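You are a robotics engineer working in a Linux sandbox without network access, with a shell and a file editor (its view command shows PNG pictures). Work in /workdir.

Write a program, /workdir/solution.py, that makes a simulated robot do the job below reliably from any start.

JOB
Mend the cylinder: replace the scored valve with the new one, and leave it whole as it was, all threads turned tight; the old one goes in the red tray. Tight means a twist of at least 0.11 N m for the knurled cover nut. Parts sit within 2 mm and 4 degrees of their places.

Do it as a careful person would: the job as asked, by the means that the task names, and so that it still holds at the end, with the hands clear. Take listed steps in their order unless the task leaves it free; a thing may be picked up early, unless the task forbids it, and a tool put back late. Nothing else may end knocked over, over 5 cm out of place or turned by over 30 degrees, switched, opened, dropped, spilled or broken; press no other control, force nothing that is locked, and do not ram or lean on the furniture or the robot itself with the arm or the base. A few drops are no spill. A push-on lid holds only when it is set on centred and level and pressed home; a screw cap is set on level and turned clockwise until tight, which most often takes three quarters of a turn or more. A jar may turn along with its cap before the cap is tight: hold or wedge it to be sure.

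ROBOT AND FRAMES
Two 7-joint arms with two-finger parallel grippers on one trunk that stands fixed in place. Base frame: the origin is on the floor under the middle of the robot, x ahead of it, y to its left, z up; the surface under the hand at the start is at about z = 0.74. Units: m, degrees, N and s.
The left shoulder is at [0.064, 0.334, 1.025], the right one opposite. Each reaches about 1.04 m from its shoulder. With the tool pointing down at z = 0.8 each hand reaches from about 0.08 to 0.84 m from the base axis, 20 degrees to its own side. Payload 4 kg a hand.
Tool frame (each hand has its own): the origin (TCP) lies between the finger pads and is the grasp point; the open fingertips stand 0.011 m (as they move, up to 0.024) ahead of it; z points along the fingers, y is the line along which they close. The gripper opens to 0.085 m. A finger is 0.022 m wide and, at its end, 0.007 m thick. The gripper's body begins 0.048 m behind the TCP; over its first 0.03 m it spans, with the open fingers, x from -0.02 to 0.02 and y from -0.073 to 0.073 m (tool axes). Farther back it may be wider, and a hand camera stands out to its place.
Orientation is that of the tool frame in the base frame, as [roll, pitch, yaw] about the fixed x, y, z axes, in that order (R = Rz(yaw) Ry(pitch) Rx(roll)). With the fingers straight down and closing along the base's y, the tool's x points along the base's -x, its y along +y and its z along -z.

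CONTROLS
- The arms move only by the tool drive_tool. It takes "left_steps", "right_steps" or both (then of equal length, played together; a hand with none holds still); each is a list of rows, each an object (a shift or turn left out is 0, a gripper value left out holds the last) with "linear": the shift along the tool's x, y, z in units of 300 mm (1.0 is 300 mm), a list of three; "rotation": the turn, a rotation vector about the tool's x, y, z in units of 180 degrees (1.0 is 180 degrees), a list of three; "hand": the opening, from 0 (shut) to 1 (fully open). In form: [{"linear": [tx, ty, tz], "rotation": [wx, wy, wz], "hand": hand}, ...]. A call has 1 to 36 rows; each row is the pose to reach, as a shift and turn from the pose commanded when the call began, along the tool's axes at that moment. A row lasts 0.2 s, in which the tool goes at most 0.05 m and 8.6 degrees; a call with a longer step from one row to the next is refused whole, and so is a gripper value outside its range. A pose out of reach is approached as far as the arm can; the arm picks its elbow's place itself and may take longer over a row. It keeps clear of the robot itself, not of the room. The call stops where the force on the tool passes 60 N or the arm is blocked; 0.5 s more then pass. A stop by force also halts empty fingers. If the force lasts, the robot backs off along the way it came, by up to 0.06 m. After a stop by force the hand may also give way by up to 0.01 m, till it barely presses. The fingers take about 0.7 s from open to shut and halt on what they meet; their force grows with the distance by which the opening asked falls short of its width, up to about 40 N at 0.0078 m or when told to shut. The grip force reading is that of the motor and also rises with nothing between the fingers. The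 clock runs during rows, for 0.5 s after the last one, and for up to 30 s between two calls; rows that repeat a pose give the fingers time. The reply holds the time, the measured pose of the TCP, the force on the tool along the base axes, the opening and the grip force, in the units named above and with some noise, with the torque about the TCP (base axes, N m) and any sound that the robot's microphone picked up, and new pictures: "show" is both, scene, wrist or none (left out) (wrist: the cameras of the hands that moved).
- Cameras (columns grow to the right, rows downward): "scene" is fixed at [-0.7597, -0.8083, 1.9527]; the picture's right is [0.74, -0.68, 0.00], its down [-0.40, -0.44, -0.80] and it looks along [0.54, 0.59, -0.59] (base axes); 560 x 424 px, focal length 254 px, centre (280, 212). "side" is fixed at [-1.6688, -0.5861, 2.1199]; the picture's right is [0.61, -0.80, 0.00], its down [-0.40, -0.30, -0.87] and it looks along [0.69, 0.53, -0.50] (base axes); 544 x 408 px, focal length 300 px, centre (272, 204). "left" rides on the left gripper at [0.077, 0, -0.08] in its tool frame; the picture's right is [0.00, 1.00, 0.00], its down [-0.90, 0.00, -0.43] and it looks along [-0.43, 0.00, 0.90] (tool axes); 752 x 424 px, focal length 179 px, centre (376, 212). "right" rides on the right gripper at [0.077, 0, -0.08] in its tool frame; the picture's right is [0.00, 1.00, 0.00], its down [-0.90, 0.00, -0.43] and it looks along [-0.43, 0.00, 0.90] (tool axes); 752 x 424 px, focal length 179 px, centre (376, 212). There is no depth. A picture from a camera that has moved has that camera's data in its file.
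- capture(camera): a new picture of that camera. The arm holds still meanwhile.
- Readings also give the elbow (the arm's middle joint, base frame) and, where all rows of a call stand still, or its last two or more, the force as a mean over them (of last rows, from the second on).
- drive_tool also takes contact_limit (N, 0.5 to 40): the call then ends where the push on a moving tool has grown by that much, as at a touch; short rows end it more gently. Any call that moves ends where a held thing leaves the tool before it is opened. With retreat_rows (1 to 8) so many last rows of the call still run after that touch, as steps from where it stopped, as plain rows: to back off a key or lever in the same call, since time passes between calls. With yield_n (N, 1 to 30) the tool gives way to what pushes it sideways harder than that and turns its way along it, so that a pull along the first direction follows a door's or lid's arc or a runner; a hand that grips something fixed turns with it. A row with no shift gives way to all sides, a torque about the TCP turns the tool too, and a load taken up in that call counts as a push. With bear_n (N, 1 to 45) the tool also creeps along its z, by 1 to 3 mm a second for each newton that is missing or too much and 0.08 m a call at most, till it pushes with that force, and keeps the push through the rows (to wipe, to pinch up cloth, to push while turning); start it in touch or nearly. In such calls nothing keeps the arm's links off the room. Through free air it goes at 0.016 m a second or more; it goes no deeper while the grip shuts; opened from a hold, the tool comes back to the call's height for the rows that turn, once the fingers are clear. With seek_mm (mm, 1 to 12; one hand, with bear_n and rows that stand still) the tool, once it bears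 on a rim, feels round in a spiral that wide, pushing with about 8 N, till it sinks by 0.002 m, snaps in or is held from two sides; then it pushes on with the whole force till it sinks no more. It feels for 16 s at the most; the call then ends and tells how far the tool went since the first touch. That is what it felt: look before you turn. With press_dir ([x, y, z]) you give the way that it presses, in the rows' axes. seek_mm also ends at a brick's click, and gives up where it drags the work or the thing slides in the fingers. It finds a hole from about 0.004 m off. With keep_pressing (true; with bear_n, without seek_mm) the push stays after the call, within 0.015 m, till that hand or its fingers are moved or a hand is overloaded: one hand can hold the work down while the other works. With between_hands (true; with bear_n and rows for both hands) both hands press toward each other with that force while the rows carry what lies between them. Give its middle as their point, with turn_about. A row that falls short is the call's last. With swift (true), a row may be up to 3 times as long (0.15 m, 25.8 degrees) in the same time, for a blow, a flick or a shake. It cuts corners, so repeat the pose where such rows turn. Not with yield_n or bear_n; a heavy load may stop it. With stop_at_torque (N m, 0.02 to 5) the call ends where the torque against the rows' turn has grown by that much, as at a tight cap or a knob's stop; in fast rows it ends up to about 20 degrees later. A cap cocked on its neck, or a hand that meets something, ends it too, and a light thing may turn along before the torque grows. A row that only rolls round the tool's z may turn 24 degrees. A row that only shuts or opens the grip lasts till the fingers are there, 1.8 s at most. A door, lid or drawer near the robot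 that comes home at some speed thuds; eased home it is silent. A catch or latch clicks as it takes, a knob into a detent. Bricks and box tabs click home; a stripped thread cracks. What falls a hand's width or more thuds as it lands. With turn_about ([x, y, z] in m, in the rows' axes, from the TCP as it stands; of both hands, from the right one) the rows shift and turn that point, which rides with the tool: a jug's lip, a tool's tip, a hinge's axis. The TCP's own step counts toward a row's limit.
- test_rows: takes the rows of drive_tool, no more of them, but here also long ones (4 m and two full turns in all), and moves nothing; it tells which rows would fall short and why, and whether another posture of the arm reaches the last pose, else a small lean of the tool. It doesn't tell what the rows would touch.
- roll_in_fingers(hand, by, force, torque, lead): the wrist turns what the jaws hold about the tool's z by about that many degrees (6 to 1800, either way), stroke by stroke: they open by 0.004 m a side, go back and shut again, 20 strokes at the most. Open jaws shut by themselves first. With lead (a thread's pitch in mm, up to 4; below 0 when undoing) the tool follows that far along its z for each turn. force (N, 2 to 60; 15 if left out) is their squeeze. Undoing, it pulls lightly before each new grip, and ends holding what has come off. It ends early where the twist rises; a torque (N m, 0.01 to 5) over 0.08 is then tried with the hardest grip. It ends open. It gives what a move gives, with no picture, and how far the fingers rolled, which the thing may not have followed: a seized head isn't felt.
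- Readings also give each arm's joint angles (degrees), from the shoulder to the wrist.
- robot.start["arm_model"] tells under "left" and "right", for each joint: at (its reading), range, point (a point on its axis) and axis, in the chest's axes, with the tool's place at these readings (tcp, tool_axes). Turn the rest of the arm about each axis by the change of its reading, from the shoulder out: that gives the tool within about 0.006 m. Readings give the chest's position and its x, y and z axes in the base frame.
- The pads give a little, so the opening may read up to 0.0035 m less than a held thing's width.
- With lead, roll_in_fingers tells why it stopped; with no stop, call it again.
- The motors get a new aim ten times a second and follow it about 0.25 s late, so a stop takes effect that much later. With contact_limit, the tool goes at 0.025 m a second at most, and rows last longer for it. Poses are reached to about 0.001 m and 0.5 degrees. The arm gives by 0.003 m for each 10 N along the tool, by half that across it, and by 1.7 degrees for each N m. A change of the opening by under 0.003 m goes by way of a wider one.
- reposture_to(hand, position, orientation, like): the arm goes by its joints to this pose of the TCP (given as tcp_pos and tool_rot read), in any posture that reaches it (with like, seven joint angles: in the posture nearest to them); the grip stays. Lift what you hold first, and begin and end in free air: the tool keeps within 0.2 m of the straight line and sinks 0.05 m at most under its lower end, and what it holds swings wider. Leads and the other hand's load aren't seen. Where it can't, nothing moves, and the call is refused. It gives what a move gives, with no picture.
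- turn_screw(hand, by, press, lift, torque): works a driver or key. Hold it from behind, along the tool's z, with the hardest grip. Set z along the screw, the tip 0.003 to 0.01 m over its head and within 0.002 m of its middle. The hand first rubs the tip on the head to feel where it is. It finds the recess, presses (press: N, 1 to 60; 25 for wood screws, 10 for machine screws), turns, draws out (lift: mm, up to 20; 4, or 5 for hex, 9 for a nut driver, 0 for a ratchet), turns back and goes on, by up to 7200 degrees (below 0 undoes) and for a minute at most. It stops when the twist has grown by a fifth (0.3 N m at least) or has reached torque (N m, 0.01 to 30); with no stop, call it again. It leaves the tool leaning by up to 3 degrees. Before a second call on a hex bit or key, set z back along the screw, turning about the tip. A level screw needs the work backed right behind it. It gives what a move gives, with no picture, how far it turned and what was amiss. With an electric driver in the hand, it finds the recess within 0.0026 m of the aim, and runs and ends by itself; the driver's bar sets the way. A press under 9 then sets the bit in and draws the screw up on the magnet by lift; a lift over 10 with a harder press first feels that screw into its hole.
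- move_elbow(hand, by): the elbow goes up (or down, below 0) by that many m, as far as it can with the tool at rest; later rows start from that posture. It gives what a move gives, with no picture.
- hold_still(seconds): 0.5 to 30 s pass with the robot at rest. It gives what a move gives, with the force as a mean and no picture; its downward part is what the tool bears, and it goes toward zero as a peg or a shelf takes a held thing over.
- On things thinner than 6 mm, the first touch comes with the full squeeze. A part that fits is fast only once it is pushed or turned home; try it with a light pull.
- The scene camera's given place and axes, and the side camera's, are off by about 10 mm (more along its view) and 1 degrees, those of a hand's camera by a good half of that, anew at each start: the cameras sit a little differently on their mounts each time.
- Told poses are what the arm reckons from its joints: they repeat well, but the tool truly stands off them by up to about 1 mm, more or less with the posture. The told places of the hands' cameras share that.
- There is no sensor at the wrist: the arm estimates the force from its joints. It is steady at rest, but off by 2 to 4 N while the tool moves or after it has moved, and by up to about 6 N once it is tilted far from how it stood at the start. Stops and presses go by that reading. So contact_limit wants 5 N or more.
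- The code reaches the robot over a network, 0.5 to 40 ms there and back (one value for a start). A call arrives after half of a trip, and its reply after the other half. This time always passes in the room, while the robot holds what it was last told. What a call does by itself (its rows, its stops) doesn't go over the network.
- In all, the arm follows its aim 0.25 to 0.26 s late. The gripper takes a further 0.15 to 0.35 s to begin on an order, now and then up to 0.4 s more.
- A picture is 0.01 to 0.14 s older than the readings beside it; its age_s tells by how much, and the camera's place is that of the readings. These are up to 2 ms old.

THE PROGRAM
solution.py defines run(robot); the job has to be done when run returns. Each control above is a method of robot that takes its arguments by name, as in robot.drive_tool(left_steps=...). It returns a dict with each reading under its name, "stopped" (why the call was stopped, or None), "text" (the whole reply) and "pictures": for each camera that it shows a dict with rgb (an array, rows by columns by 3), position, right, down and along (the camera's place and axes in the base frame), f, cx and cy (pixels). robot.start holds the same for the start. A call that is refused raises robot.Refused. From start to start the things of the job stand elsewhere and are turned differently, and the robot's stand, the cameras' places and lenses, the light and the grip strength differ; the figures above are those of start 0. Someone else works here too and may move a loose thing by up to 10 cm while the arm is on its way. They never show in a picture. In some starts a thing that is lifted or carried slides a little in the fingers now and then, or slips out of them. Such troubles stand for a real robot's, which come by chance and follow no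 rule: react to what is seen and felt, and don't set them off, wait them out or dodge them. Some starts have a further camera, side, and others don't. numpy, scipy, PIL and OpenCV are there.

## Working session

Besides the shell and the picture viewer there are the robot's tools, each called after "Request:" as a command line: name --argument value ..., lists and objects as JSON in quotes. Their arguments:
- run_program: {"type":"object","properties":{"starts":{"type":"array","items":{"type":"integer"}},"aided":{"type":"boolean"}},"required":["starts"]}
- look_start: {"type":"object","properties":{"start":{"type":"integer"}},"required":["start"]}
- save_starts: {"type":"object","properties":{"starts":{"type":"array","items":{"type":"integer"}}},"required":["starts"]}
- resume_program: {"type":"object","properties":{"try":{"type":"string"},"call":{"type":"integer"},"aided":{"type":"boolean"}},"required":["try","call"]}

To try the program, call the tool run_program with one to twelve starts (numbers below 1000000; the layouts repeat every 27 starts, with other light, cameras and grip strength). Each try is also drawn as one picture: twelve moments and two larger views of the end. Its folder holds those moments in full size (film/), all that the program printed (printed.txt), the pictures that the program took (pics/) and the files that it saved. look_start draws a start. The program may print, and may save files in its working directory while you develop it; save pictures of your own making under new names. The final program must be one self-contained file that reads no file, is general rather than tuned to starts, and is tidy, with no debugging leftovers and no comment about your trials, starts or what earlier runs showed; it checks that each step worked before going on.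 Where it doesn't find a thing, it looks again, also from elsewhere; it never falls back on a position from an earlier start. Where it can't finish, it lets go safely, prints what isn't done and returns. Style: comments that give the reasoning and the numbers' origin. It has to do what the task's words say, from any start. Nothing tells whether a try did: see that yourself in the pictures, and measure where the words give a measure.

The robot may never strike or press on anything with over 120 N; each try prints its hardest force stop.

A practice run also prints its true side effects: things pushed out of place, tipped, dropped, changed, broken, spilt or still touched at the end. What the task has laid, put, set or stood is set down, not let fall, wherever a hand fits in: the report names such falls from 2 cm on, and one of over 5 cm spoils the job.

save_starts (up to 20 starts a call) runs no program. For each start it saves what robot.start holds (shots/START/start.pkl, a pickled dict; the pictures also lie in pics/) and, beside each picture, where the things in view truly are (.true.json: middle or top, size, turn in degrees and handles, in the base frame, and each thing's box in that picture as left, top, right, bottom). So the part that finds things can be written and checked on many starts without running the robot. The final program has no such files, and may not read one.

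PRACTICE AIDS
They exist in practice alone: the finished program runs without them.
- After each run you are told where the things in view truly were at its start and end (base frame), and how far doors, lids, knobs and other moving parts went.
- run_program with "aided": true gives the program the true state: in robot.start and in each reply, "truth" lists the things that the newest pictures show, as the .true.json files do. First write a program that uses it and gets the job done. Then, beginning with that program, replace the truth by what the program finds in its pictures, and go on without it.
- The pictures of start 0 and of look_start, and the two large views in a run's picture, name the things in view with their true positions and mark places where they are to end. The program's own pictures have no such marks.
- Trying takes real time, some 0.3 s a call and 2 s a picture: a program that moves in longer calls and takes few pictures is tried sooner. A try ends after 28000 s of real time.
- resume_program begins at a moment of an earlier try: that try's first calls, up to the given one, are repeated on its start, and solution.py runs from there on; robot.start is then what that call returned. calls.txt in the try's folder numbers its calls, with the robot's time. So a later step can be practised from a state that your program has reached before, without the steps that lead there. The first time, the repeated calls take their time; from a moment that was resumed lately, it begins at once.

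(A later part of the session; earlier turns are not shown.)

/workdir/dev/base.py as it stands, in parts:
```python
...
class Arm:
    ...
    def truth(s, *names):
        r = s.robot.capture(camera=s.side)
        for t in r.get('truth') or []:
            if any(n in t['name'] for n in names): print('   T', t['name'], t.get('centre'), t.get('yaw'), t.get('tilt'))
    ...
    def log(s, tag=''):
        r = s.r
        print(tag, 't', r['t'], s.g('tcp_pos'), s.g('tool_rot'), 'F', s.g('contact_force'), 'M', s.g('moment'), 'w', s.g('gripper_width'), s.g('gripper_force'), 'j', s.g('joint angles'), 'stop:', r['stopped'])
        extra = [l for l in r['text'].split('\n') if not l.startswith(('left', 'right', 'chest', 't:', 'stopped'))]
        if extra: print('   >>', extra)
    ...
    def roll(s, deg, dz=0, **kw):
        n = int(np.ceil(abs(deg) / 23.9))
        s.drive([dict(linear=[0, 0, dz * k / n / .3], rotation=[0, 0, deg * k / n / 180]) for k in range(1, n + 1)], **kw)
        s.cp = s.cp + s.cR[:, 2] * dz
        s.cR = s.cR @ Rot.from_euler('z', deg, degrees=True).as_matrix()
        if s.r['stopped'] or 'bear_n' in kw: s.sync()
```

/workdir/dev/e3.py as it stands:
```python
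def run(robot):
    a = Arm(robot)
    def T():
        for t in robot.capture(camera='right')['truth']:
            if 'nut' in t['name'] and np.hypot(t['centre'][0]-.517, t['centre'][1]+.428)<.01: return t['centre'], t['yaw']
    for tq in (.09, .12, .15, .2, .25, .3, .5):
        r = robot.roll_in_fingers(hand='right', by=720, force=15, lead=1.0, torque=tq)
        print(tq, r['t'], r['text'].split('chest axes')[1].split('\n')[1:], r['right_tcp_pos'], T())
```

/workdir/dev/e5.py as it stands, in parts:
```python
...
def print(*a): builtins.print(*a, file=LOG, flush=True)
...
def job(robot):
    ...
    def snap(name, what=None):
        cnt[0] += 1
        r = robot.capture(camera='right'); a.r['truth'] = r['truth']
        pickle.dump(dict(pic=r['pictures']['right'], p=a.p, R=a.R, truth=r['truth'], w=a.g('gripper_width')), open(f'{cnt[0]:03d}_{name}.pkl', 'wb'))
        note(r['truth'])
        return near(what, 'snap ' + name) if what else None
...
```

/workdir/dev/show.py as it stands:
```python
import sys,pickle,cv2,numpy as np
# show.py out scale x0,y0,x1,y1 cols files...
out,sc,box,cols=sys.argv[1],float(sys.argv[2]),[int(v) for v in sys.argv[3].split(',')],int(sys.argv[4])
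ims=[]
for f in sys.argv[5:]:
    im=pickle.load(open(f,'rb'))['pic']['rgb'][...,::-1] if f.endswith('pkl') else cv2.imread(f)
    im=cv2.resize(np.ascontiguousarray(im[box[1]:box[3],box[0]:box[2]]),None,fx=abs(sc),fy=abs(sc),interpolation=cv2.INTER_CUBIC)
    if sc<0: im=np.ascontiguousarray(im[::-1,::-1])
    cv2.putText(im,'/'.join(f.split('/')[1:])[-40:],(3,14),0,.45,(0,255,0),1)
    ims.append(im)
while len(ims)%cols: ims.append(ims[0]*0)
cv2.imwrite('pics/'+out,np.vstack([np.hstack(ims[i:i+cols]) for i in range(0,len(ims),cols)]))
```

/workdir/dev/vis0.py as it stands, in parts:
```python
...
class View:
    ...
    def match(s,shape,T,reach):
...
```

View /workdir/pics/a.png

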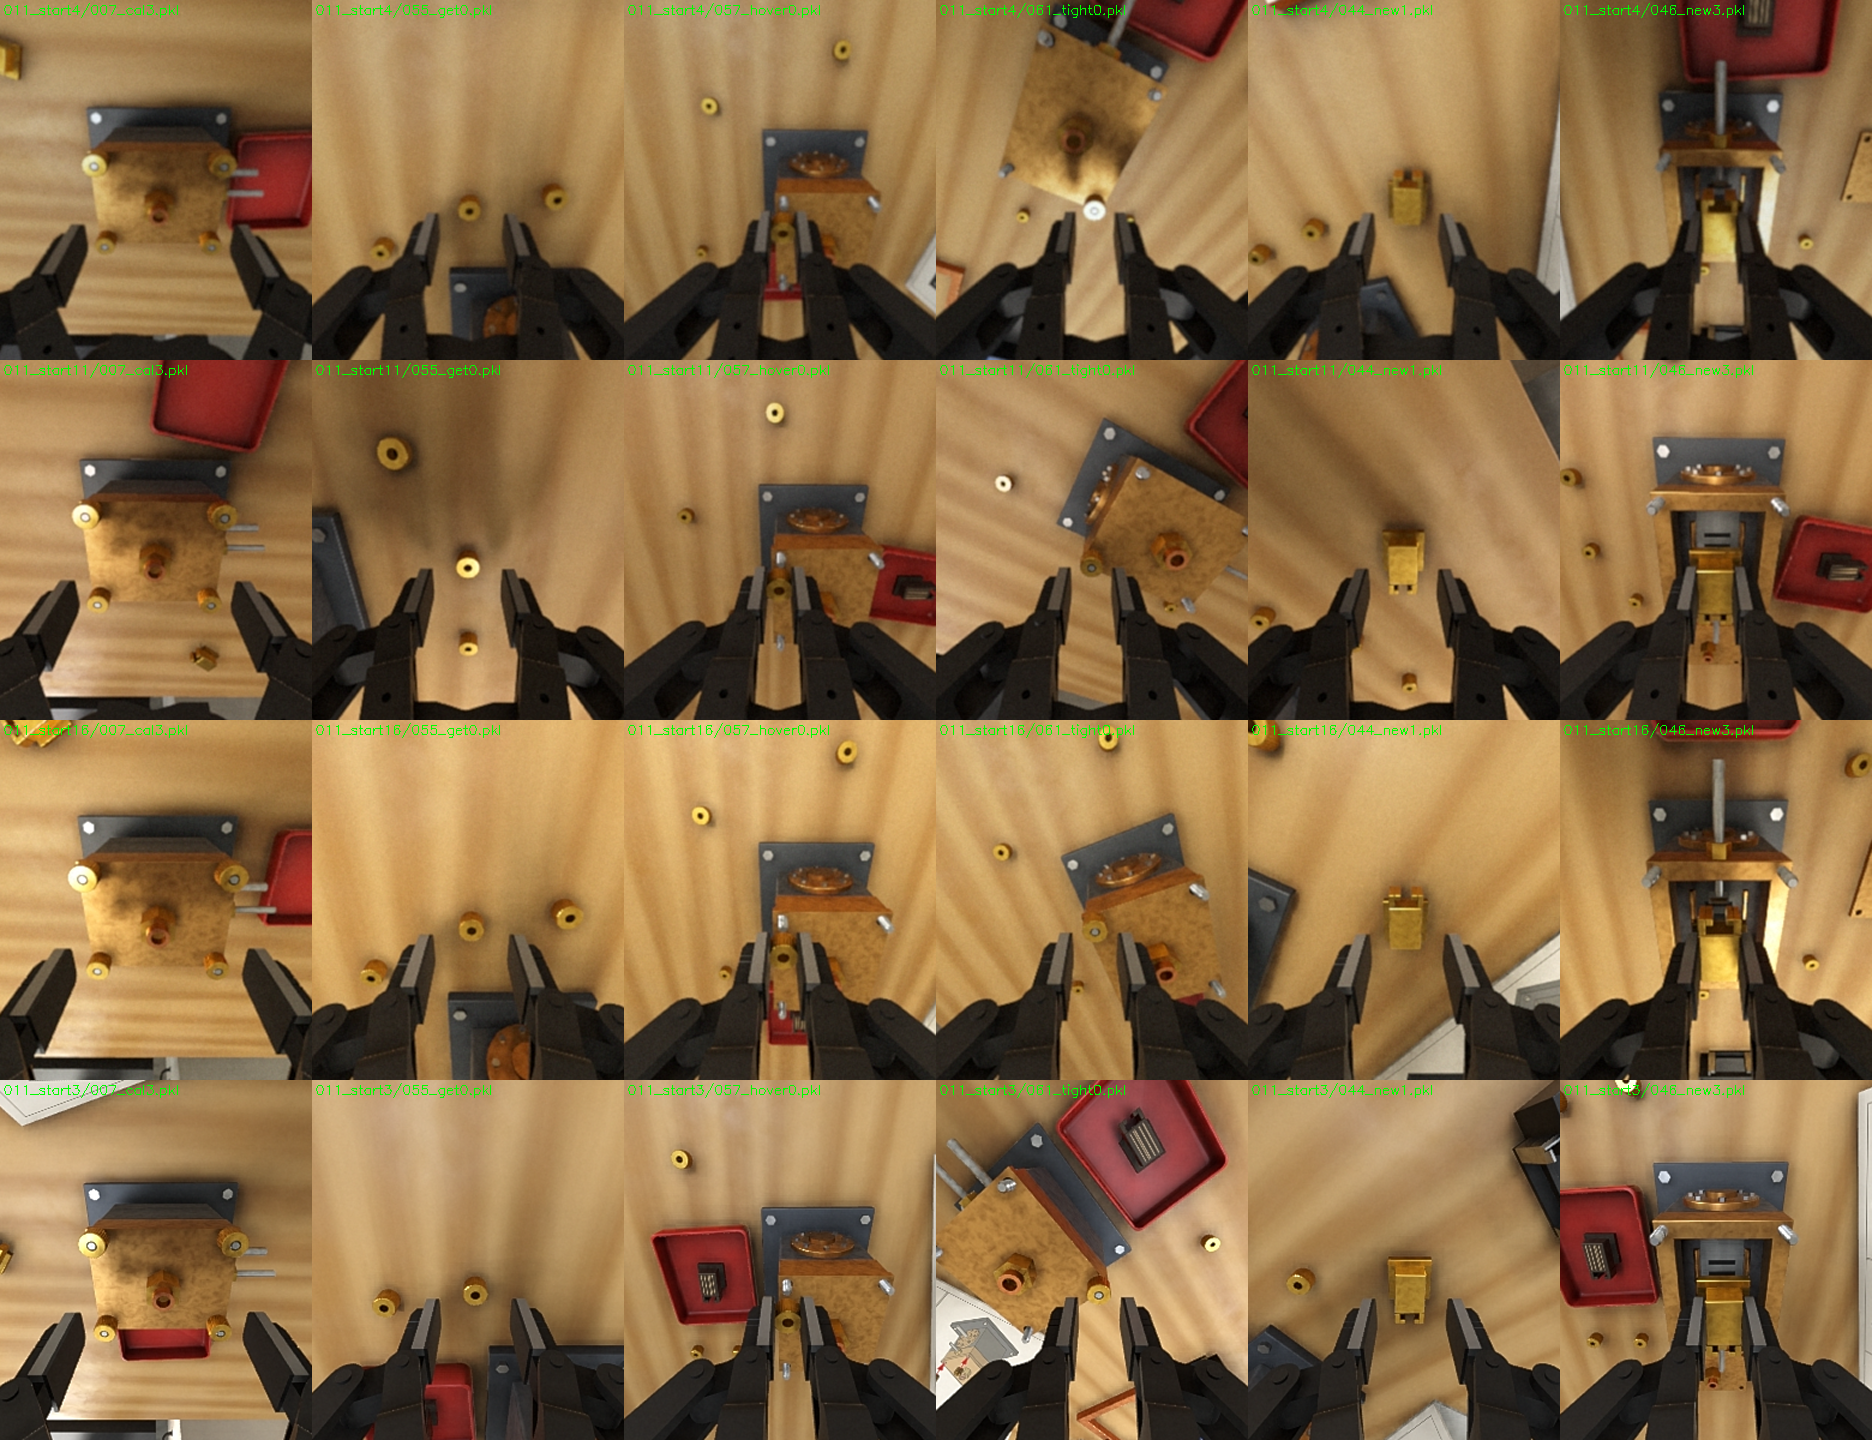

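View /workdir/pics/b.png

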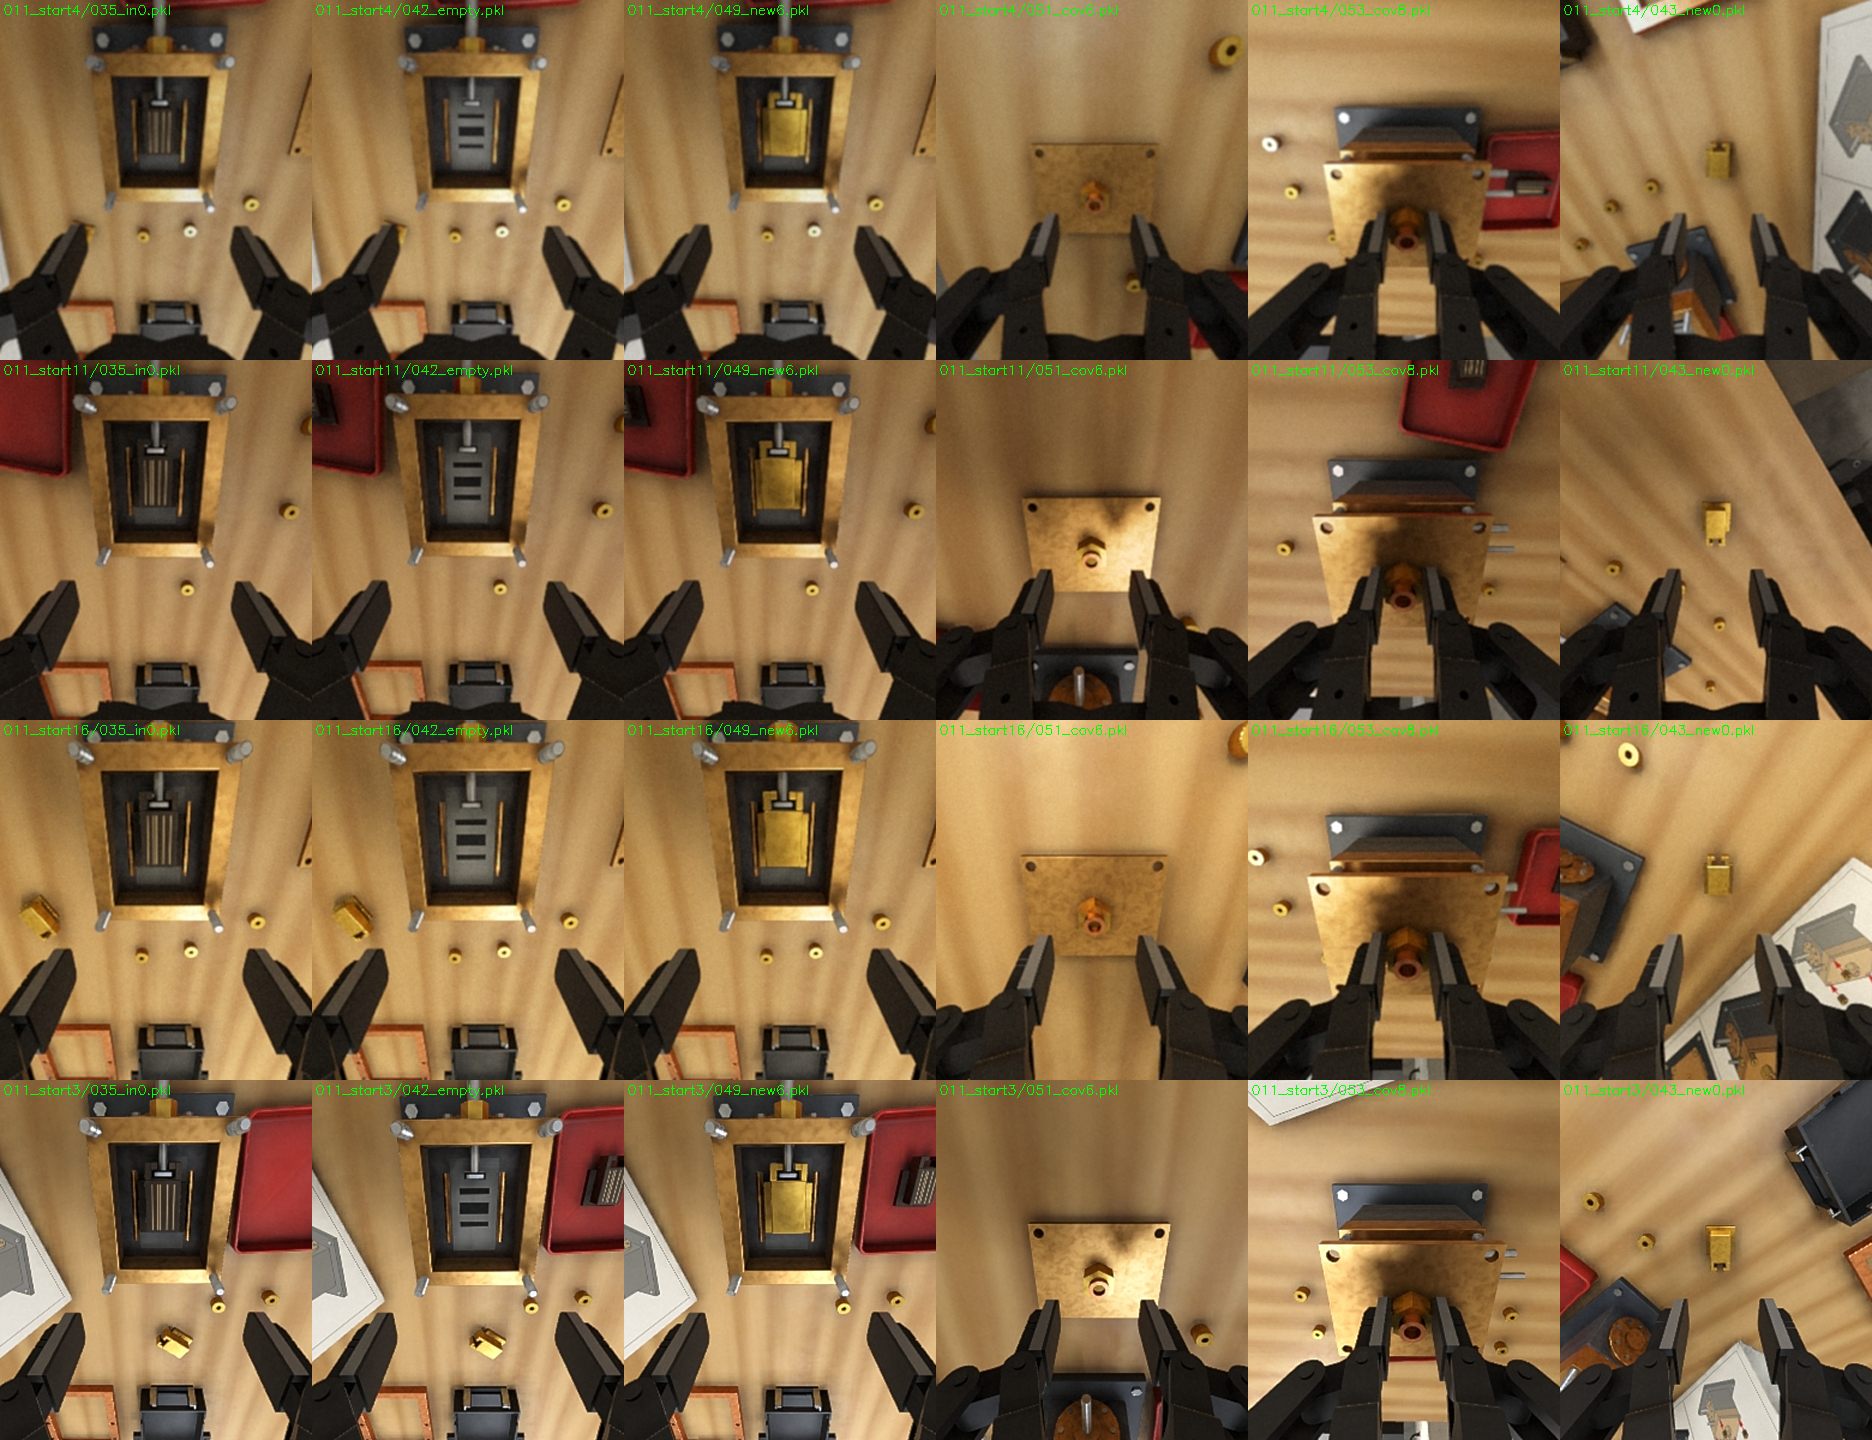

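```bash
cd /workdir && python3 - <<'E'
import re,glob,numpy as np
for f in sorted(glob.glob('runs/011_start*/log.txt')):
    prev=None; n=0
    for l in open(f):
        m=re.match(r'\s+N (.*?) ([\d.]+) (nut|chest cover|scored|new valve) \[(.*?)\] (\S+) (\S+) rel \[(.*?)\] (\S+) w (\S+) (\S+)',l)
        if not m: continue
        tag,t,what,c,yaw,tilt,rel,ry,w,F=m.groups(); rel=np.array(rel.split(),float)
        cur=(what,rel,float(ry),float(tilt),float(F),tag,float(w))
        if prev and prev[0]==what and prev[4]>10 and cur[4]>10:
            n+=1
            if np.abs(rel-prev[1]).max()>1.8 or abs(cur[2]-prev[2])>2 or abs(cur[3]-prev[3])>2: print(f.split('/')[1],t,what,prev[5],'->',tag,prev[1],rel,prev[2],cur[2],'tilt',prev[3],cur[3],'w',prev[6],cur[6],F)
        prev=cur
E
```

```text
011_start1 577.0 chest cover snap cov2 -> roll [ 0.2  0.3 17.7] [-0.4 -0.1 22.1] 90.0 90.0 tilt 0.0 0.0 w 0.0239 0.0239 24.2
011_start1 609.7 scored snap old1 -> over [ 2.5 -0.6 21.2] [-82.4  33.8 148.4] -180.0 35.0 tilt 0.0 0.0 w 0.0199 0.0 17.8
011_start10 605.5 scored over -> there [ 3.1 -0.4 22.1] [ 3.4 -0.2 21.6] 180.0 -180.0 tilt 0.0 0.0 w 0.0201 0.0201 36.8
011_start10 641.8 new valve roll -> elbow [ 4.2 -0.2 21.6] [ 3.4 -0.  20.9] 180.0 -180.0 tilt 0.0 0.0 w 0.0201 0.0201 36.7
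011_start10 652.1 new valve snap new3 -> snap new4 [ 3.8 -0.4 21.9] [ 3.8  0.2 21.4] -180.0 180.0 tilt 0.0 0.0 w 0.0201 0.0201 37.4
011_start11 605.7 scored snap old1 -> roll [ 5.   0.  21.1] [ 4.7  0.  21.3] 180.0 -180.0 tilt 0.0 0.0 w 0.02 0.02 42.2
011_start11 611.9 scored there -> over [ 4.1 -0.1 21.1] [ 4.1 -0.1 21.7] -180.0 180.0 tilt 0.0 0.0 w 0.02 0.02 41.8
011_start11 615.6 scored over -> there [ 4.1 -0.1 21.7] [ 4.5 -0.5 21.1] 180.0 -180.0 tilt 0.0 0.0 w 0.02 0.02 41.7
011_start16 299.8 nut roll -> elbow [-1.   0.6 20.1] [-1.6  0.3 18. ] -68.0 -67.0 tilt 1.0 0.0 w 0.0147 0.0147 26.7
011_start16 595.1 scored snap old1 -> over [ 3.6  0.2 21.2] [ 3.5 -0.6 21.1] 180.0 -180.0 tilt 0.0 1.0 w 0.02 0.02 26.5
011_start16 597.3 scored over -> there [ 3.5 -0.6 21.1] [ 3.1  0.1 21. ] -180.0 180.0 tilt 1.0 0.0 w 0.02 0.02 26.5
011_start16 598.1 scored there -> over [ 3.1  0.1 21. ] [ 3.1 -0.4 21.7] 180.0 -180.0 tilt 0.0 1.0 w 0.02 0.02 26.8
011_start2 311.4 nut snap off1 -> up [-1.4 -0.5 19. ] [-1.1 -0.2 21. ] -68.0 -68.0 tilt 0.0 1.0 w 0.0147 0.0147 24.0
011_start2 436.1 nut roll -> over [-0.7  0.1 20.2] [-1.4  0.6 18.3] -68.0 -67.0 tilt 1.0 0.0 w 0.0147 0.0147 32.9
011_start2 654.5 new valve roll -> elbow [ 4.7 -0.5 21.9] [ 4.6 -0.5 22.4] -180.0 180.0 tilt 1.0 1.0 w 0.02 0.02 33.1
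011_start24 327.4 nut up -> roll [-1.3 -0.3 20. ] [ 0.9 -0.6 20.7] 113.0 113.0 tilt 1.0 0.0 w 0.0148 0.0148 43.6
011_start24 622.3 chest cover snap cov1 -> snap cov2 [ 0.3  0.6 18.1] [ 1.3 -0.1 48.4] 90.0 90.0 tilt 0.0 0.0 w 0.0239 0.0 35.1
011_start24 623.9 chest cover snap cov2 -> roll [ 1.3 -0.1 48.4] [-0.2 -0.8 48.6] 90.0 -180.0 tilt 0.0 0.0 w 0.0 0.0 35.1
011_start3 617.1 scored over -> there [ 3.3 -0.3 22.1] [ 4.   0.1 21.2] 180.0 -180.0 tilt 0.0 1.0 w 0.0199 0.0199 29.1
011_start3 617.9 scored there -> over [ 4.   0.1 21.2] [ 3.2  0.2 21.8] -180.0 180.0 tilt 1.0 0.0 w 0.0199 0.0199 29.1
011_start3 621.7 scored over -> there [ 3.2  0.2 21.8] [ 3.5 -0.2 21.5] 180.0 -180.0 tilt 0.0 0.0 w 0.0199 0.0199 29.1
011_start4 636.9 new valve roll -> elbow [ 3.  -0.3 21.8] [ 2.8  0.1 21.9] -180.0 180.0 tilt 0.0 0.0 w 0.02 0.02 40.9
011_start4 649.6 new valve snap new3 -> snap new4 [ 2.8  0.7 21.4] [ 2.8 -0.  21.8] 180.0 -180.0 tilt 0.0 0.0 w 0.02 0.02 40.8
011_start5 605.1 scored there -> over [ 3.3 -0.2 24.8] [ 3.3 -0.2 25.4] -180.0 180.0 tilt 1.0 1.0 w 0.02 0.02 43.5
011_start5 640.2 new valve up -> roll [ 3.  -0.4 22.1] [ 3.  -0.1 22.1] -180.0 180.0 tilt 0.0 1.0 w 0.02 0.02 43.5
011_start5 641.6 new valve roll -> elbow [ 3.  -0.1 22.1] [ 3.3 -0.1 22.3] 180.0 -180.0 tilt 1.0 0.0 w 0.02 0.02 43.9
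011_start5 689.7 chest cover elbow -> over [-1.2  0.4 17.6] [-0.  -0.5 22.3] 90.0 86.0 tilt 0.0 0.0 w 0.024 0.024 43.7
011_start5 706.5 chest cover snap cov8 -> snap cov9 [-0.7 -0.6 22.8] [-0.3 -0.6 21.6] 86.0 84.0 tilt 0.0 13.0 w 0.024 0.0235 44.1
011_start5 891.9 nut snap low1 -> snap on1 [ 1.  -0.1 17.5] [ 0.9  0.4 15.7] -68.0 -67.0 tilt 0.0 1.0 w 0.0147 0.0147 44.3
011_start6 682.3 new valve over -> there [ 3.7  0.  22.4] [ 3.8  0.2 21.8] 179.0 -180.0 tilt 0.0 1.0 w 0.02 0.02 39.8
011_start6 690.2 new valve snap new3 -> snap new4 [ 3.8  0.2 21.8] [ 3.5 -0.  22.1] -180.0 180.0 tilt 1.0 0.0 w 0.02 0.02 40.5
011_start7 307.2 nut over -> there [ 0.4  0.2 19.4] [ 2.7  0.5 29.9] -67.0 -68.0 tilt 0.0 0.0 w 0.0147 0.0 27.4
011_start8 654.5 scored snap old1 -> over [ 3.1 -0.2 21.4] [ 3.3 -0.  21.1] 180.0 -180.0 tilt 0.0 1.0 w 0.02 0.02 43.1
011_start8 656.5 scored there -> over [ 3.9  0.  21.4] [ 2.9 -0.1 21.1] -180.0 180.0 tilt 1.0 0.0 w 0.02 0.02 44.0
```

```bash
mkdir -p /workdir/src && cd /workdir && cat > src/1_geometry.py <<'E'
import itertools

import cv2
import numpy as np
from scipy import ndimage
from scipy.optimize import least_squares
from scipy.spatial.transform import Rotation


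class Trouble(Exception):
    """A step has failed in spite of its retries."""


class Slipped(Exception):
    """The part that was held has left the fingers."""


# ---------------------------------------------------------------- geometry

def pose(place=(0, 0, 0), yaw=0.0, axes=None):
    """A 4 x 4 frame, turned about z by yaw or with the given axes."""
    frame = np.eye(4)
    frame[:3, :3] = Rotation.from_euler("z", yaw, degrees=True).as_matrix() if axes is None else axes
    frame[:3, 3] = place
    return frame


def nudge(change):
    """Frames from rows of three shifts and a rotation vector."""
    change = np.asarray(change, float)
    frames = np.tile(np.eye(4), change.shape[:-1] + (1, 1))
    frames[..., :3, :3] = Rotation.from_rotvec(change[..., 3:], degrees=True).as_matrix()
    frames[..., :3, 3] = change[..., :3]
    return frames


def shift(x=0.0, y=0.0, z=0.0):
    return pose((x, y, z))


def turn(x=0.0, y=0.0, z=0.0):
    return nudge((0, 0, 0, x, y, z))


def placed(frame, points):
    return np.asarray(points, float) @ frame[:3, :3].T + frame[:3, 3]


def relative(frame, other):
    """The other frame as seen from the first."""
    return np.linalg.inv(frame) @ other


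def yaw_of(frame):
    return np.degrees(np.arctan2(frame[1, 0], frame[0, 0]))


def wrap(angle):
    return (angle + 180) % 360 - 180


def apart(one, other):
    """Level distance between two frames."""
    return np.linalg.norm(one[:2, 3] - other[:2, 3])


def around(reach, step):
    return np.arange(-int(reach / step), int(reach / step) + 1) * step


class Solid:
    """A convex prism: its edges, and what it hides from an eye."""

    def __init__(self, outline, low, high, frame=np.eye(4), drawn=("top", "bottom", "side")):
        count = len(outline)
        below, above = (placed(frame, np.c_[outline, np.full(count, z)]) for z in (low, high))
        up = frame[:3, 2]
        sides = np.cross(np.roll(below, -1, 0) - below, up)
        sides /= np.linalg.norm(sides, axis=1, keepdims=True)
        self.corners = np.vstack([below, above])
        self.normals = np.vstack([sides, up, -up])
        self.offsets = (self.normals * np.vstack([below, above[0], below[0]])).sum(1)
        self.edges = []
        for i in range(count):
            j = (i + 1) % count
            edges = dict(top=(above[i], above[j], sides[i], up), bottom=(below[i], below[j], sides[i], -up),
                         side=(below[j], above[j], sides[i], sides[j]))
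            self.edges += [edges[kind] for kind in drawn]

    def hides(self, points, eye):
        outside = points @ self.normals.T - self.offsets + 0.01
        rate = (eye - points) @ self.normals.T
        crossing = -outside / np.where(np.abs(rate) < 1e-9, 1e-9, rate)
        enters = np.where(rate < 0, crossing, 0).max(1)
        leaves = np.where(rate >= 0, crossing, 1).min(1)
        return enters < leaves


def block(x0, x1, y0, y1, low, high, **more):
    return Solid([(x0, y0), (x1, y0), (x1, y1), (x0, y1)], low, high, **more)


def slab(half_x, half_y, low, high, **more):
    return block(-half_x, half_x, -half_y, half_y, low, high, **more)


def drum(x, y, radius, low, high, sides=20, **more):
    angles = (np.arange(sides) + 0.5) * 2 * np.pi / sides
    return Solid(np.c_[x + radius * np.cos(angles), y + radius * np.sin(angles)], low, high, **more)


def ring(x, y, radius, z):
    return drum(x, y, radius, z - 0.001, z, drawn=("top",))


class Shape:
    """Solids that move as one, with points strung along their edges every `gap` mm."""

    def __init__(self, solids, gap=1.5):
        self.solids = solids
        rows = []
        for start, end, face, other_face in itertools.chain(*(solid.edges for solid in solids)):
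            length = np.linalg.norm(end - start)
            count = max(1, round(length / gap))
            rows += [(start + (end - start) * (i + 0.5) / count, (end - start) / count, face, other_face)
                     for i in range(count)]
        self.points, self.runs, self.faces, self.other_faces = np.array(rows).transpose(1, 0, 2)

    def outline(self, frame, view):
        """The edge points that show in a view, and the bit of edge that each stands for."""
        eye = relative(frame, view.camera)[:3, 3]
        one, other = (((eye - self.points) * faces).sum(1) > 0 for faces in (self.faces, self.other_faces))
        # Between the facets of a round body there is no crease: only its skyline shows.
        crease = (self.faces * self.other_faces).sum(1) < 0.6
        shown = np.flatnonzero(np.where(crease, one | other, one != other))
        for solid in self.solids:
            shown = shown[~solid.hides(self.points[shown], eye)]
        return self.points[shown], self.runs[shown]


E
cat > src/2_parts.py <<'E'
# ---------------------------------------------------------------- the parts
TABLE = 740.0
CORNERS = np.array([(1, 1), (-1, -1), (1, -1), (-1, 1)])
STUDS = CORNERS * (41.5, 33.5)
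BOLTS = CORNERS * (64.5, 48.5)
RIM, COVER_TOP, NUT_TOP, BOLT_TOP = 94.0, 100.0, 112.0, 12.0

CYLINDER = Shape([slab(75, 57.5, 0, 8, drawn=("top",)), slab(46.5, 38.5, 8, RIM, drawn=()), slab(48, 40, RIM, COVER_TOP, drawn=("top",))]
                 + [ring(x, y, r, NUT_TOP) for x, y in STUDS for r in (3, 7.5)] + [ring(x, y, 5.5, BOLT_TOP) for x, y in BOLTS], gap=4)
NUT_MARK = Shape([ring(0, 0, r, 0) for r in (2, 3, 3.5, 7.5)])
BOLT_MARK = Shape([ring(0, 0, r, 0) for r in (4.5, 5.5)])


E
cat > src/3_vision.py <<'E'
# ---------------------------------------------------------------- seeing

class Lens:
    """How the hand's camera truly sits, against what the robot tells of it."""

    def __init__(self):
        self.error = np.eye(4)
        self.zoom = 1.0


class View:
    """A picture of the hand's camera, with the tool's pose and opening at that moment."""

    def __init__(self, picture, tool, opening, lens):
        self.rgb, self.tool, self.lens = picture["rgb"], tool, lens
        self.focal = picture["f"]
        self.centre = np.array([picture["cx"], picture["cy"]]) - 0.5
        axes = np.array([picture["right"], picture["down"], picture["along"]]).T
        self.told = pose(np.array(picture["position"]) * 1000, axes=Rotation.from_matrix(axes).as_matrix())
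        self.clear = self.beside_fingers(opening)
        # Edges as complex numbers of twice the gradient's angle: brass is brighter than the wood in
        # one light and darker in the next, so only an edge's direction counts, not its sign.
        smooth = cv2.GaussianBlur(self.rgb.astype(np.float32), (0, 0), 0.6)
        slope = (cv2.Scharr(smooth, -1, 1, 0) + 1j * cv2.Scharr(smooth, -1, 0, 1)) / 32
        doubled = (slope ** 2).mean(2)
        level = cv2.GaussianBlur(smooth.mean(2), (0, 0), 8) + 30
        self.contrast = np.sqrt(np.abs(doubled)) / level
        doubled *= self.clear * self.contrast / (self.contrast + 0.05) / (np.abs(doubled) + 1e-6)
        self.fields = {0: np.dstack([doubled.real, doubled.imag, self.clear]).astype(np.float32)}

    @property
    def camera(self):
        return self.told @ self.lens.error

    def project(self, points):
        seen = placed(np.linalg.inv(self.camera), points)
        return self.centre + self.focal * self.lens.zoom * seen[..., :2] / np.maximum(seen[..., 2:], 1)

    def covered_by(self, points):
        mask = np.zeros(self.rgb.shape[:2], np.uint8)
        return cv2.fillConvexPoly(mask, cv2.convexHull(self.project(points).round().astype(np.int32)), 1)

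    def beside_fingers(self, opening):
        """1 where the picture shows the room, 0 where it shows the gripper."""
        tip = 24 - 13 * (opening / 85) ** 3
        parts = [block(-12, 12, opening / 2, opening / 2 + 9, tip - 40, tip).corners,
                 np.vstack([block(-18, 18, opening / 2, opening / 2 + 28, tip - 45, tip - 36).corners,
                            block(-20, 20, 5, 73, -78, -48).corners]), slab(20, 73, -78, -48).corners]
        hand = sum(self.covered_by(placed(self.tool, part * (1, side, 1))) for part in parts for side in (1, -1))
        return (cv2.dilate(hand, np.ones((5, 5))) == 0).astype(np.float32)

    def agreement(self, shape, frame, changes, slack=0.0):
        """For each change of the frame: the length of outline borne out by edges, and that in sight.

        Edges count from about `slack` mm off."""
        points, runs = shape.outline(frame, self)
        seen = relative(self.camera, frame)
        if not len(points) or seen[2, 3] < 30:
            return np.zeros((2, len(changes)))
        focal = self.focal * self.lens.zoom
        blur = min(int(slack * focal / seen[2, 3]), 8) / 2
        if blur not in self.fields:
            self.fields[blur] = cv2.GaussianBlur(self.fields[0], (0, 0), blur)
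        frames = (seen @ changes).astype(np.float32)
        x, y, z = (frames[:, :3, :3] @ points.T.astype(np.float32) + frames[:, :3, 3:]).transpose(1, 0, 2)
        dx, dy, dz = (frames[:, :3, :3] @ runs.T.astype(np.float32)).transpose(1, 0, 2)
        x, y = x / np.maximum(z, 1), y / np.maximum(z, 1)
        dx, dy = dx - x * dz, dy - y * dz
        length = np.hypot(dx, dy) + 1e-6
        column, row = ((focal * a + middle).astype(np.float32) for a, middle in zip((x, y), self.centre))
        cos, sin, clear = cv2.remap(self.fields[blur], column, row,
                                    cv2.INTER_LINEAR if blur else cv2.INTER_CUBIC).transpose(2, 0, 1)
        return np.array([((cos * (dy * dy - dx * dx) - sin * 2 * dx * dy) / length).sum(1), (clear * length).sum(1)])


def best_of(shape, views, frame, changes, slack):
    """The best of some changes of a frame, with the share of its outline that the views bear out."""
    changes = nudge(changes)
    borne_out, in_sight = sum(view.agreement(shape, frame, changes, slack) for view in views)
    best = borne_out.argmax()
    return frame @ changes[best], borne_out[best] / (in_sight[best] + 10)


def grid(x=(0,), y=(0,), z=(0,), roll=(0,), pitch=(0,), yaw=(0,)):
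    return np.array(list(itertools.product(x, y, z, roll, pitch, yaw)), float)


def fit(shape, views, frame, free=("x", "y", "yaw"), step=2.0, finest=0.1):
    """Climb to the nearest pose at which a shape lies on the edges, halving the step as it settles."""
    per_mm = np.degrees(1 / np.abs(shape.points[:, :2]).max())
    steps = grid(**{name: (0, -1, 1) for name in free}) * (1, 1, 1, per_mm, per_mm, per_mm)
    while step >= finest:
        for _ in range(6):
            before = frame
            frame, score = best_of(shape, views, frame, steps * step, step)
            if np.allclose(before, frame):
                break
        step /= 2
    return frame, score


def search(shape, views, middle, reach, step, yaws=(0,), heights=(0,), keep=6, free=("x", "y", "yaw")):
    """Poses of a shape within reach of a frame, with their scores, the best first."""
    # What hides what is worked out once for each tile of 15 x 15 trial places.
    within = around(min(reach, 7 * step), step)
    trials = grid(within, within, heights)
    found = []
    for x, y, yaw in itertools.product(*[around(reach + 7 * step, 15 * step)] * 2, yaws):
        spun = np.c_[placed(turn(z=-yaw), trials[:, :3]), trials[:, 3:]]
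        found.append(best_of(shape, views, middle @ pose((x, y, 0), yaw), spun, step))
    found.sort(key=lambda each: -each[1])
    return sorted((fit(shape, views, frame, free, step / 2) for frame, _ in found[:keep]), key=lambda each: -each[1])


E
cat > dev/h.py <<'E'
import glob,pickle,time,sys
for f in sorted(glob.glob('/workdir/src/[1-9]*.py')): exec(compile(open(f).read(),f,'exec'))
np.set_printoptions(suppress=True,linewidth=200,precision=2)
STARTS=[1,2,3,4,5,6,7,8,10,11,16,24]
def load(s,name,lens,run='011'):
    f=glob.glob(f'/workdir/runs/{run}_start{s}/*_{name}.pkl')
    if not f: return None
    d=pickle.load(open(sorted(f)[-1],'rb')); v=View(d['pic'],pose(d['p']*1000,axes=d['R']),d['w']*1000,lens); v.truth=d['truth']; v.name=f'{s} {name}'; return v
def start_view(s,lens):
    d=pickle.load(open(f'/workdir/shots/{s}/start.pkl','rb'))
    v=View(d['pictures']['right'],pose(np.array(d['right_tcp_pos'])*1000,axes=Rotation.from_euler('xyz',d['right_tool_rot'],degrees=True).as_matrix()),85,lens)
    import json; v.truth=json.load(open(glob.glob(f'/workdir/shots/{s}/pics/*right*.true.json')[0])); v.name=f'{s} start'
    if isinstance(v.truth,dict): v.truth=v.truth.get('things')
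    return v
def true(v,what,near=None):
    c=[t for t in v.truth if what in t['name'] and 'centre' in t and 'goal' not in t['name']]
    if not c: return None
    near=v.tool[:3,3] if near is None else near
    t=min(c,key=lambda t:np.linalg.norm(np.array(t['centre'])*1000-near)); return pose(np.array(t['centre'])*1000,t['yaw'])
def overlay(v,items,at=None,half=60,sc=5,mask=True):
    u=v.project((items[0][1] if at is None else at)[:3,3]).round()
    im=cv2.getRectSubPix(np.ascontiguousarray(v.rgb[...,::-1]),(2*half+1,2*half+1),tuple(u)); im=cv2.resize(im,None,fx=sc,fy=sc,interpolation=cv2.INTER_CUBIC); im=(255*(im/255.)**.7).astype(np.uint8)
    if mask:
        m=cv2.resize(cv2.getRectSubPix(v.clear,(2*half+1,2*half+1),tuple(u)),None,fx=sc,fy=sc); im[(m>.3)&(m<.7)]=(255,0,255)
    for (sh,T),col in zip(items,[(255,255,0),(0,255,0),(0,0,255)]*9):
        if sh is None: continue
        for q in v.project(placed(T,sh.outline(T,v)[0])): cv2.circle(im,tuple(int(a) for a in (q-u+half+.5)*sc),1,col,-1)
    cv2.putText(im,v.name,(3,14),0,.5,(0,255,0),1); return im
def sheet(ims,cols,name='a'):
    ims=list(ims)
    while len(ims)%cols: ims.append(ims[0]*0)
    cv2.imwrite(f'/workdir/pics/{name}.png',np.vstack([np.hstack(ims[i:i+cols]) for i in range(0,len(ims),cols)]))
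E
cat > dev/u1.py <<'E'
exec(open('dev/h.py').read())
ims=[]; CAL={}
for s in STARTS:
    t0=time.time(); lens=Lens(); V=[load(s,n,lens) for n in [f'cal{i}' for i in range(7)]+['tilt0','tilt1','survey0','survey1','survey2']]
    T0=true(V[0],'chest cover'); T0[2,3]=740
    marks=np.vstack([np.c_[STUDS,[NUT_TOP]*4],np.c_[BOLTS,[BOLT_TOP]*4]])
    obs=[]; sc=[]
    for v in V:
        T,q=search(CYLINDER,[v],T0,21,3,heights=around(24,4),free=('x','y','z','roll','pitch','yaw'))[0]; sc.append(q); v.T=T
        eye=relative(T,v.camera)[:3,3]
        for i,m in enumerate(marks):
            if i>3 and slab(58,48,30,112).hides(m[None],eye)[0]: continue
            M,q=search(NUT_MARK if i<4 else BOLT_MARK,[v],T@shift(*m),3,1,free=('x','y'))[0]
            u=v.project(M[:3,3])
            if q>.25 and cv2.getRectSubPix(v.clear,(21,21),tuple(u)).min()>.5 and 10<u[1]: obs.append((v,i,u))
    def res(x):
        lens.error=nudge(x[:6]); lens.zoom=1+x[6]/100
        P=placed(T0@pose((x[7],x[8],0),x[9]),np.vstack([np.c_[CORNERS*x[10:12],[112]*4],np.c_[CORNERS*x[12:14],[x[14]]*4]]))
        return np.concatenate([v.project(P[i])-u for v,i,u in obs])
    r=least_squares(res,np.r_[np.zeros(10),41.5,33.5,64.5,48.5,12],loss='soft_l1',f_scale=.4); res(r.x)
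    print(s,r.x,len(obs),np.median(np.abs(r.fun)).round(2),np.abs(r.fun).max().round(1),np.min(sc).round(2),round(time.time()-t0))
    T=T0@pose((r.x[7],r.x[8],0),r.x[9]); CAL[s]=(lens.error,lens.zoom,T)
    ims.append(overlay(load(s,'cal3',lens),[(CYLINDER,T)],at=T@shift(z=150),half=115,sc=2))
sheet(ims,4); pickle.dump(CAL,open('dev/cal.pkl','wb'))
E
python3 dev/u1.py
```

```text
1 [ 2.3  -0.78  8.94  0.53  0.    0.07 -0.05 -0.3  -0.46 -0.01 41.55 33.56 63.97 48.   14.24] 70 0.1 0.6 0.53 2
2 [-6.58  2.34  0.91 -0.16  0.54  0.72  0.08 -1.7  -0.06  0.09 41.58 33.53 63.94 47.92 14.33] 69 0.11 0.8 0.47 2
3 [-3.33 -2.66  1.53 -0.16 -0.41  0.32 -0.38  0.21  0.33 -0.11 41.55 33.55 64.21 48.06 14.12] 68 0.12 1.1 0.5 2
4 [ -1.11  -1.58 -12.59  -0.08  -0.43  -0.47   0.17  -0.96  -0.49  -0.01  41.58  33.62  64.13  48.06  13.79] 72 0.11 1.4 0.44 2
5 [-3.3   0.43 -2.84  0.15 -0.19 -0.32  0.11  0.55  0.06  0.01 41.6  33.61 64.   48.04 14.01] 68 0.09 0.8 0.51 2
6 [-1.21 -0.03 -0.05 -0.83  0.02  0.57  0.08 -0.51 -0.06 -0.01 41.58 33.6  64.01 48.02 13.98] 70 0.12 0.6 0.49 2
7 [-4.04 -0.13 -4.34  0.   -0.15  0.35  0.05  0.76 -0.41 -0.03 41.56 33.54 64.09 48.03 14.11] 68 0.13 0.6 0.5 2
8 [ 3.98  3.76 -1.68  0.03 -0.06 -0.1  -0.41 -1.67  0.1   0.03 41.62 33.61 63.96 48.01 14.5 ] 70 0.14 1.2 0.49 3
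10 [-3.81 -6.29  5.94 -0.17 -0.26  0.22  0.41 -0.23  0.59 -0.02 41.56 33.59 64.1  48.02 13.77] 68 0.13 0.9 0.45 2
11 [ 0.05  1.98 -2.71 -0.19  0.02 -0.28 -0.47 -0.9   0.17  0.07 41.58 33.52 64.1  48.04 14.09] 71 0.16 0.8 0.48 3
16 [-0.85 -1.3   7.68 -0.9  -0.35 -0.05 -0.21  0.25 -0.36  0.02 41.58 33.59 64.04 47.99 14.16] 69 0.14 1.2 0.47 3
24 [-2.13 -0.77  7.8   0.07 -0.12  0.24 -0.07 -1.09 -0.96  0.06 41.63 33.58 64.12 48.09 14.25] 68 0.13 0.9 0.48 3
```

View /workdir/pics/a.png

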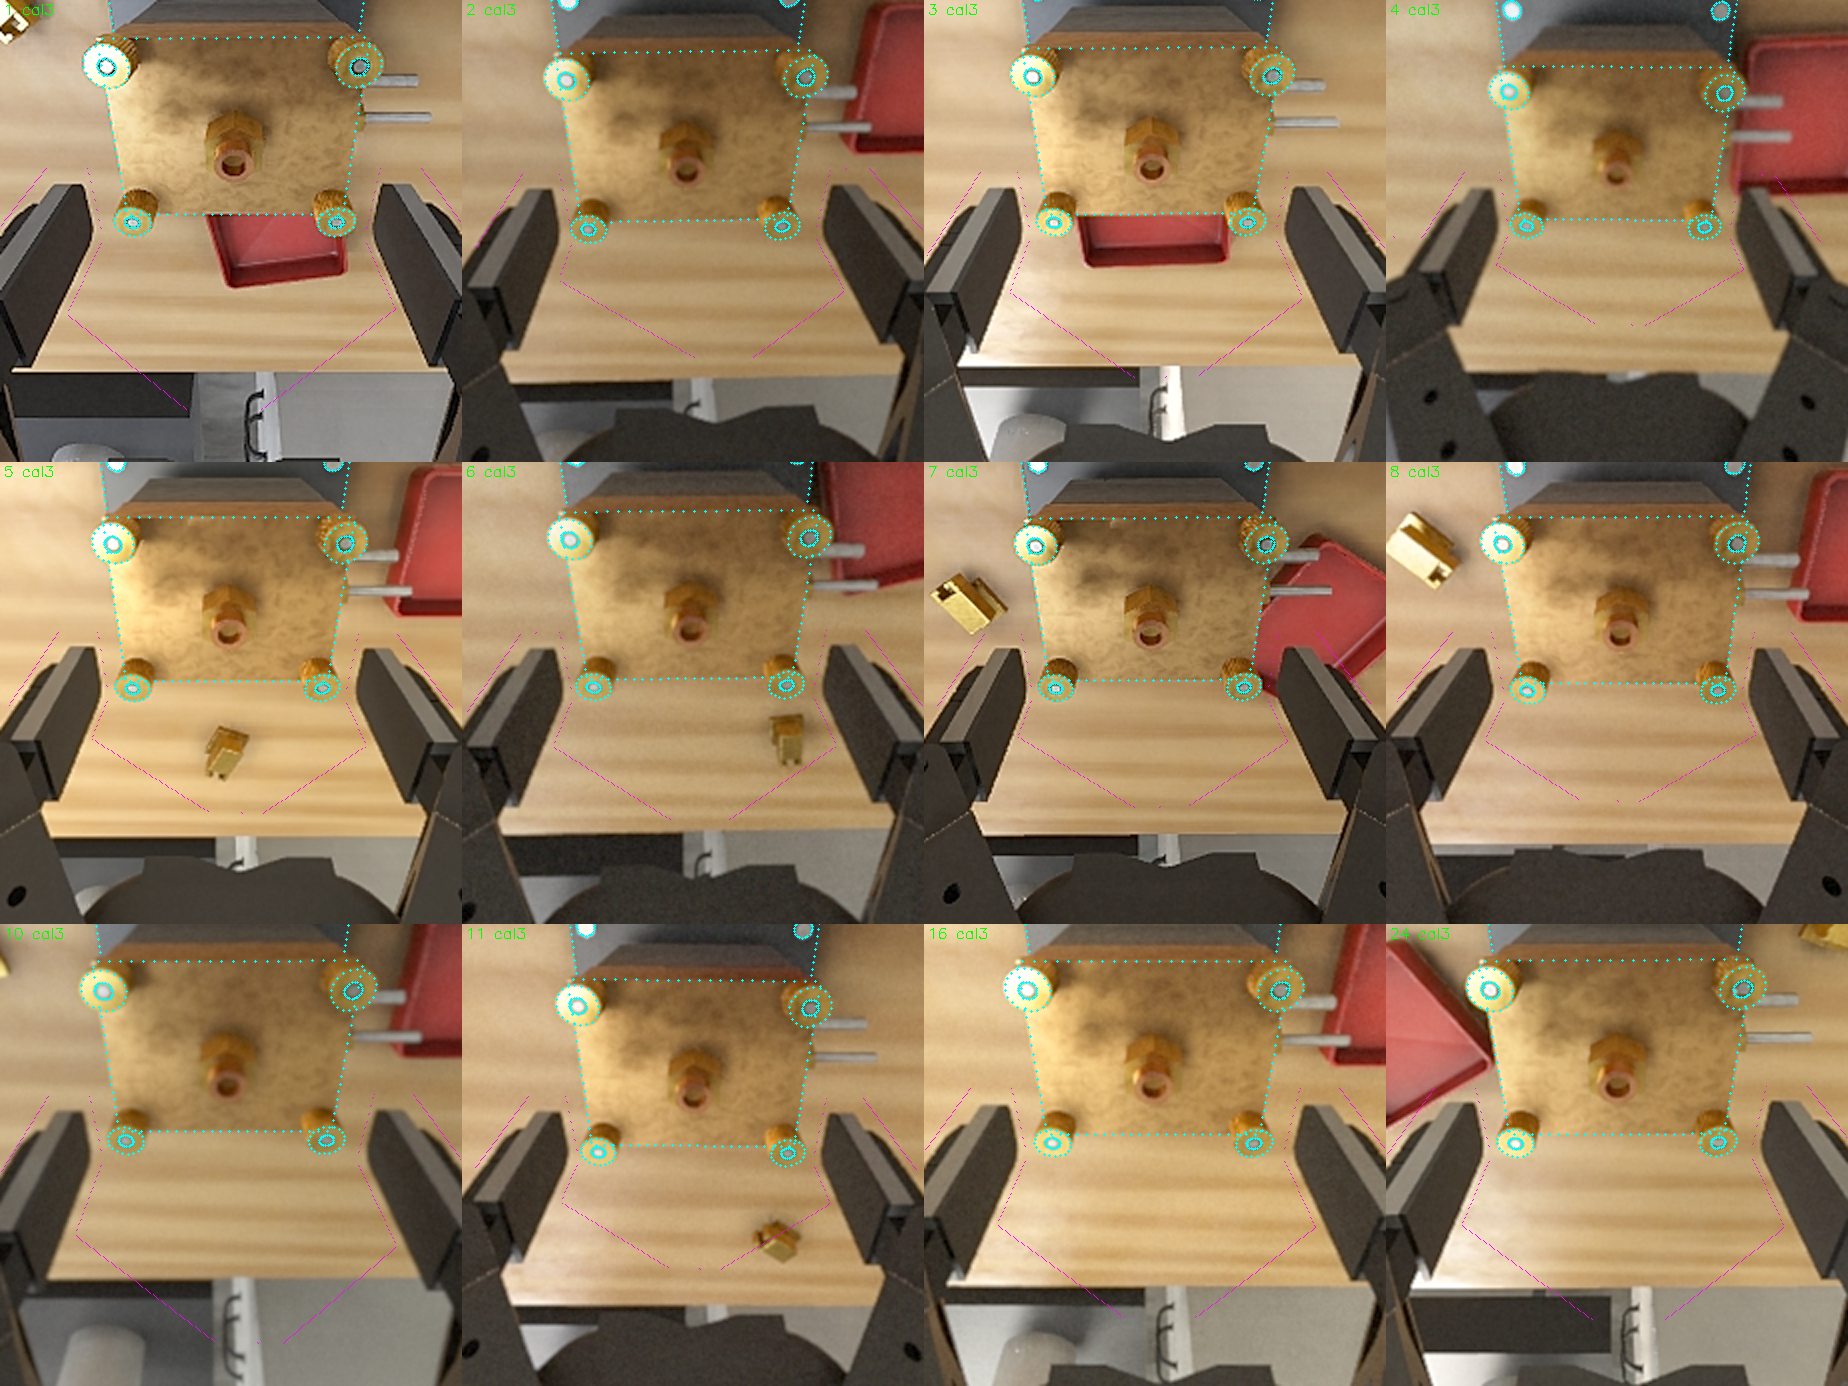

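```bash
cd /workdir && cat >> dev/h.py <<'E'
def cal(s):
    e,z,T=pickle.load(open('/workdir/dev/cal.pkl','rb'))[s]; lens=Lens(); lens.error,lens.zoom=e,z; return lens,T
E
cat > dev/u2.py <<'E'
exec(open('dev/h.py').read())
ims=[]
for s,n in [(3,'new1'),(5,'new1'),(8,'new1'),(16,'new1'),(3,'new2'),(5,'new2'),(8,'new3'),(16,'new2'),(3,'new6'),(3,'empty'),(3,'in0'),(3,'new5')]:
    lens,C=cal(s); v=load(s,n,lens); T=true(v,'new valve') if n.startswith('new') else C@shift(5,0,82)
    ims.append(overlay(v,[(None,T)],half=46,sc=5))
sheet(ims,4)
E
python3 dev/u2.py; python3 dev/show.py b.png 3 270,110,480,300 3 runs/003_start0/v[1-6].pkl
```

```text
(no output)
```

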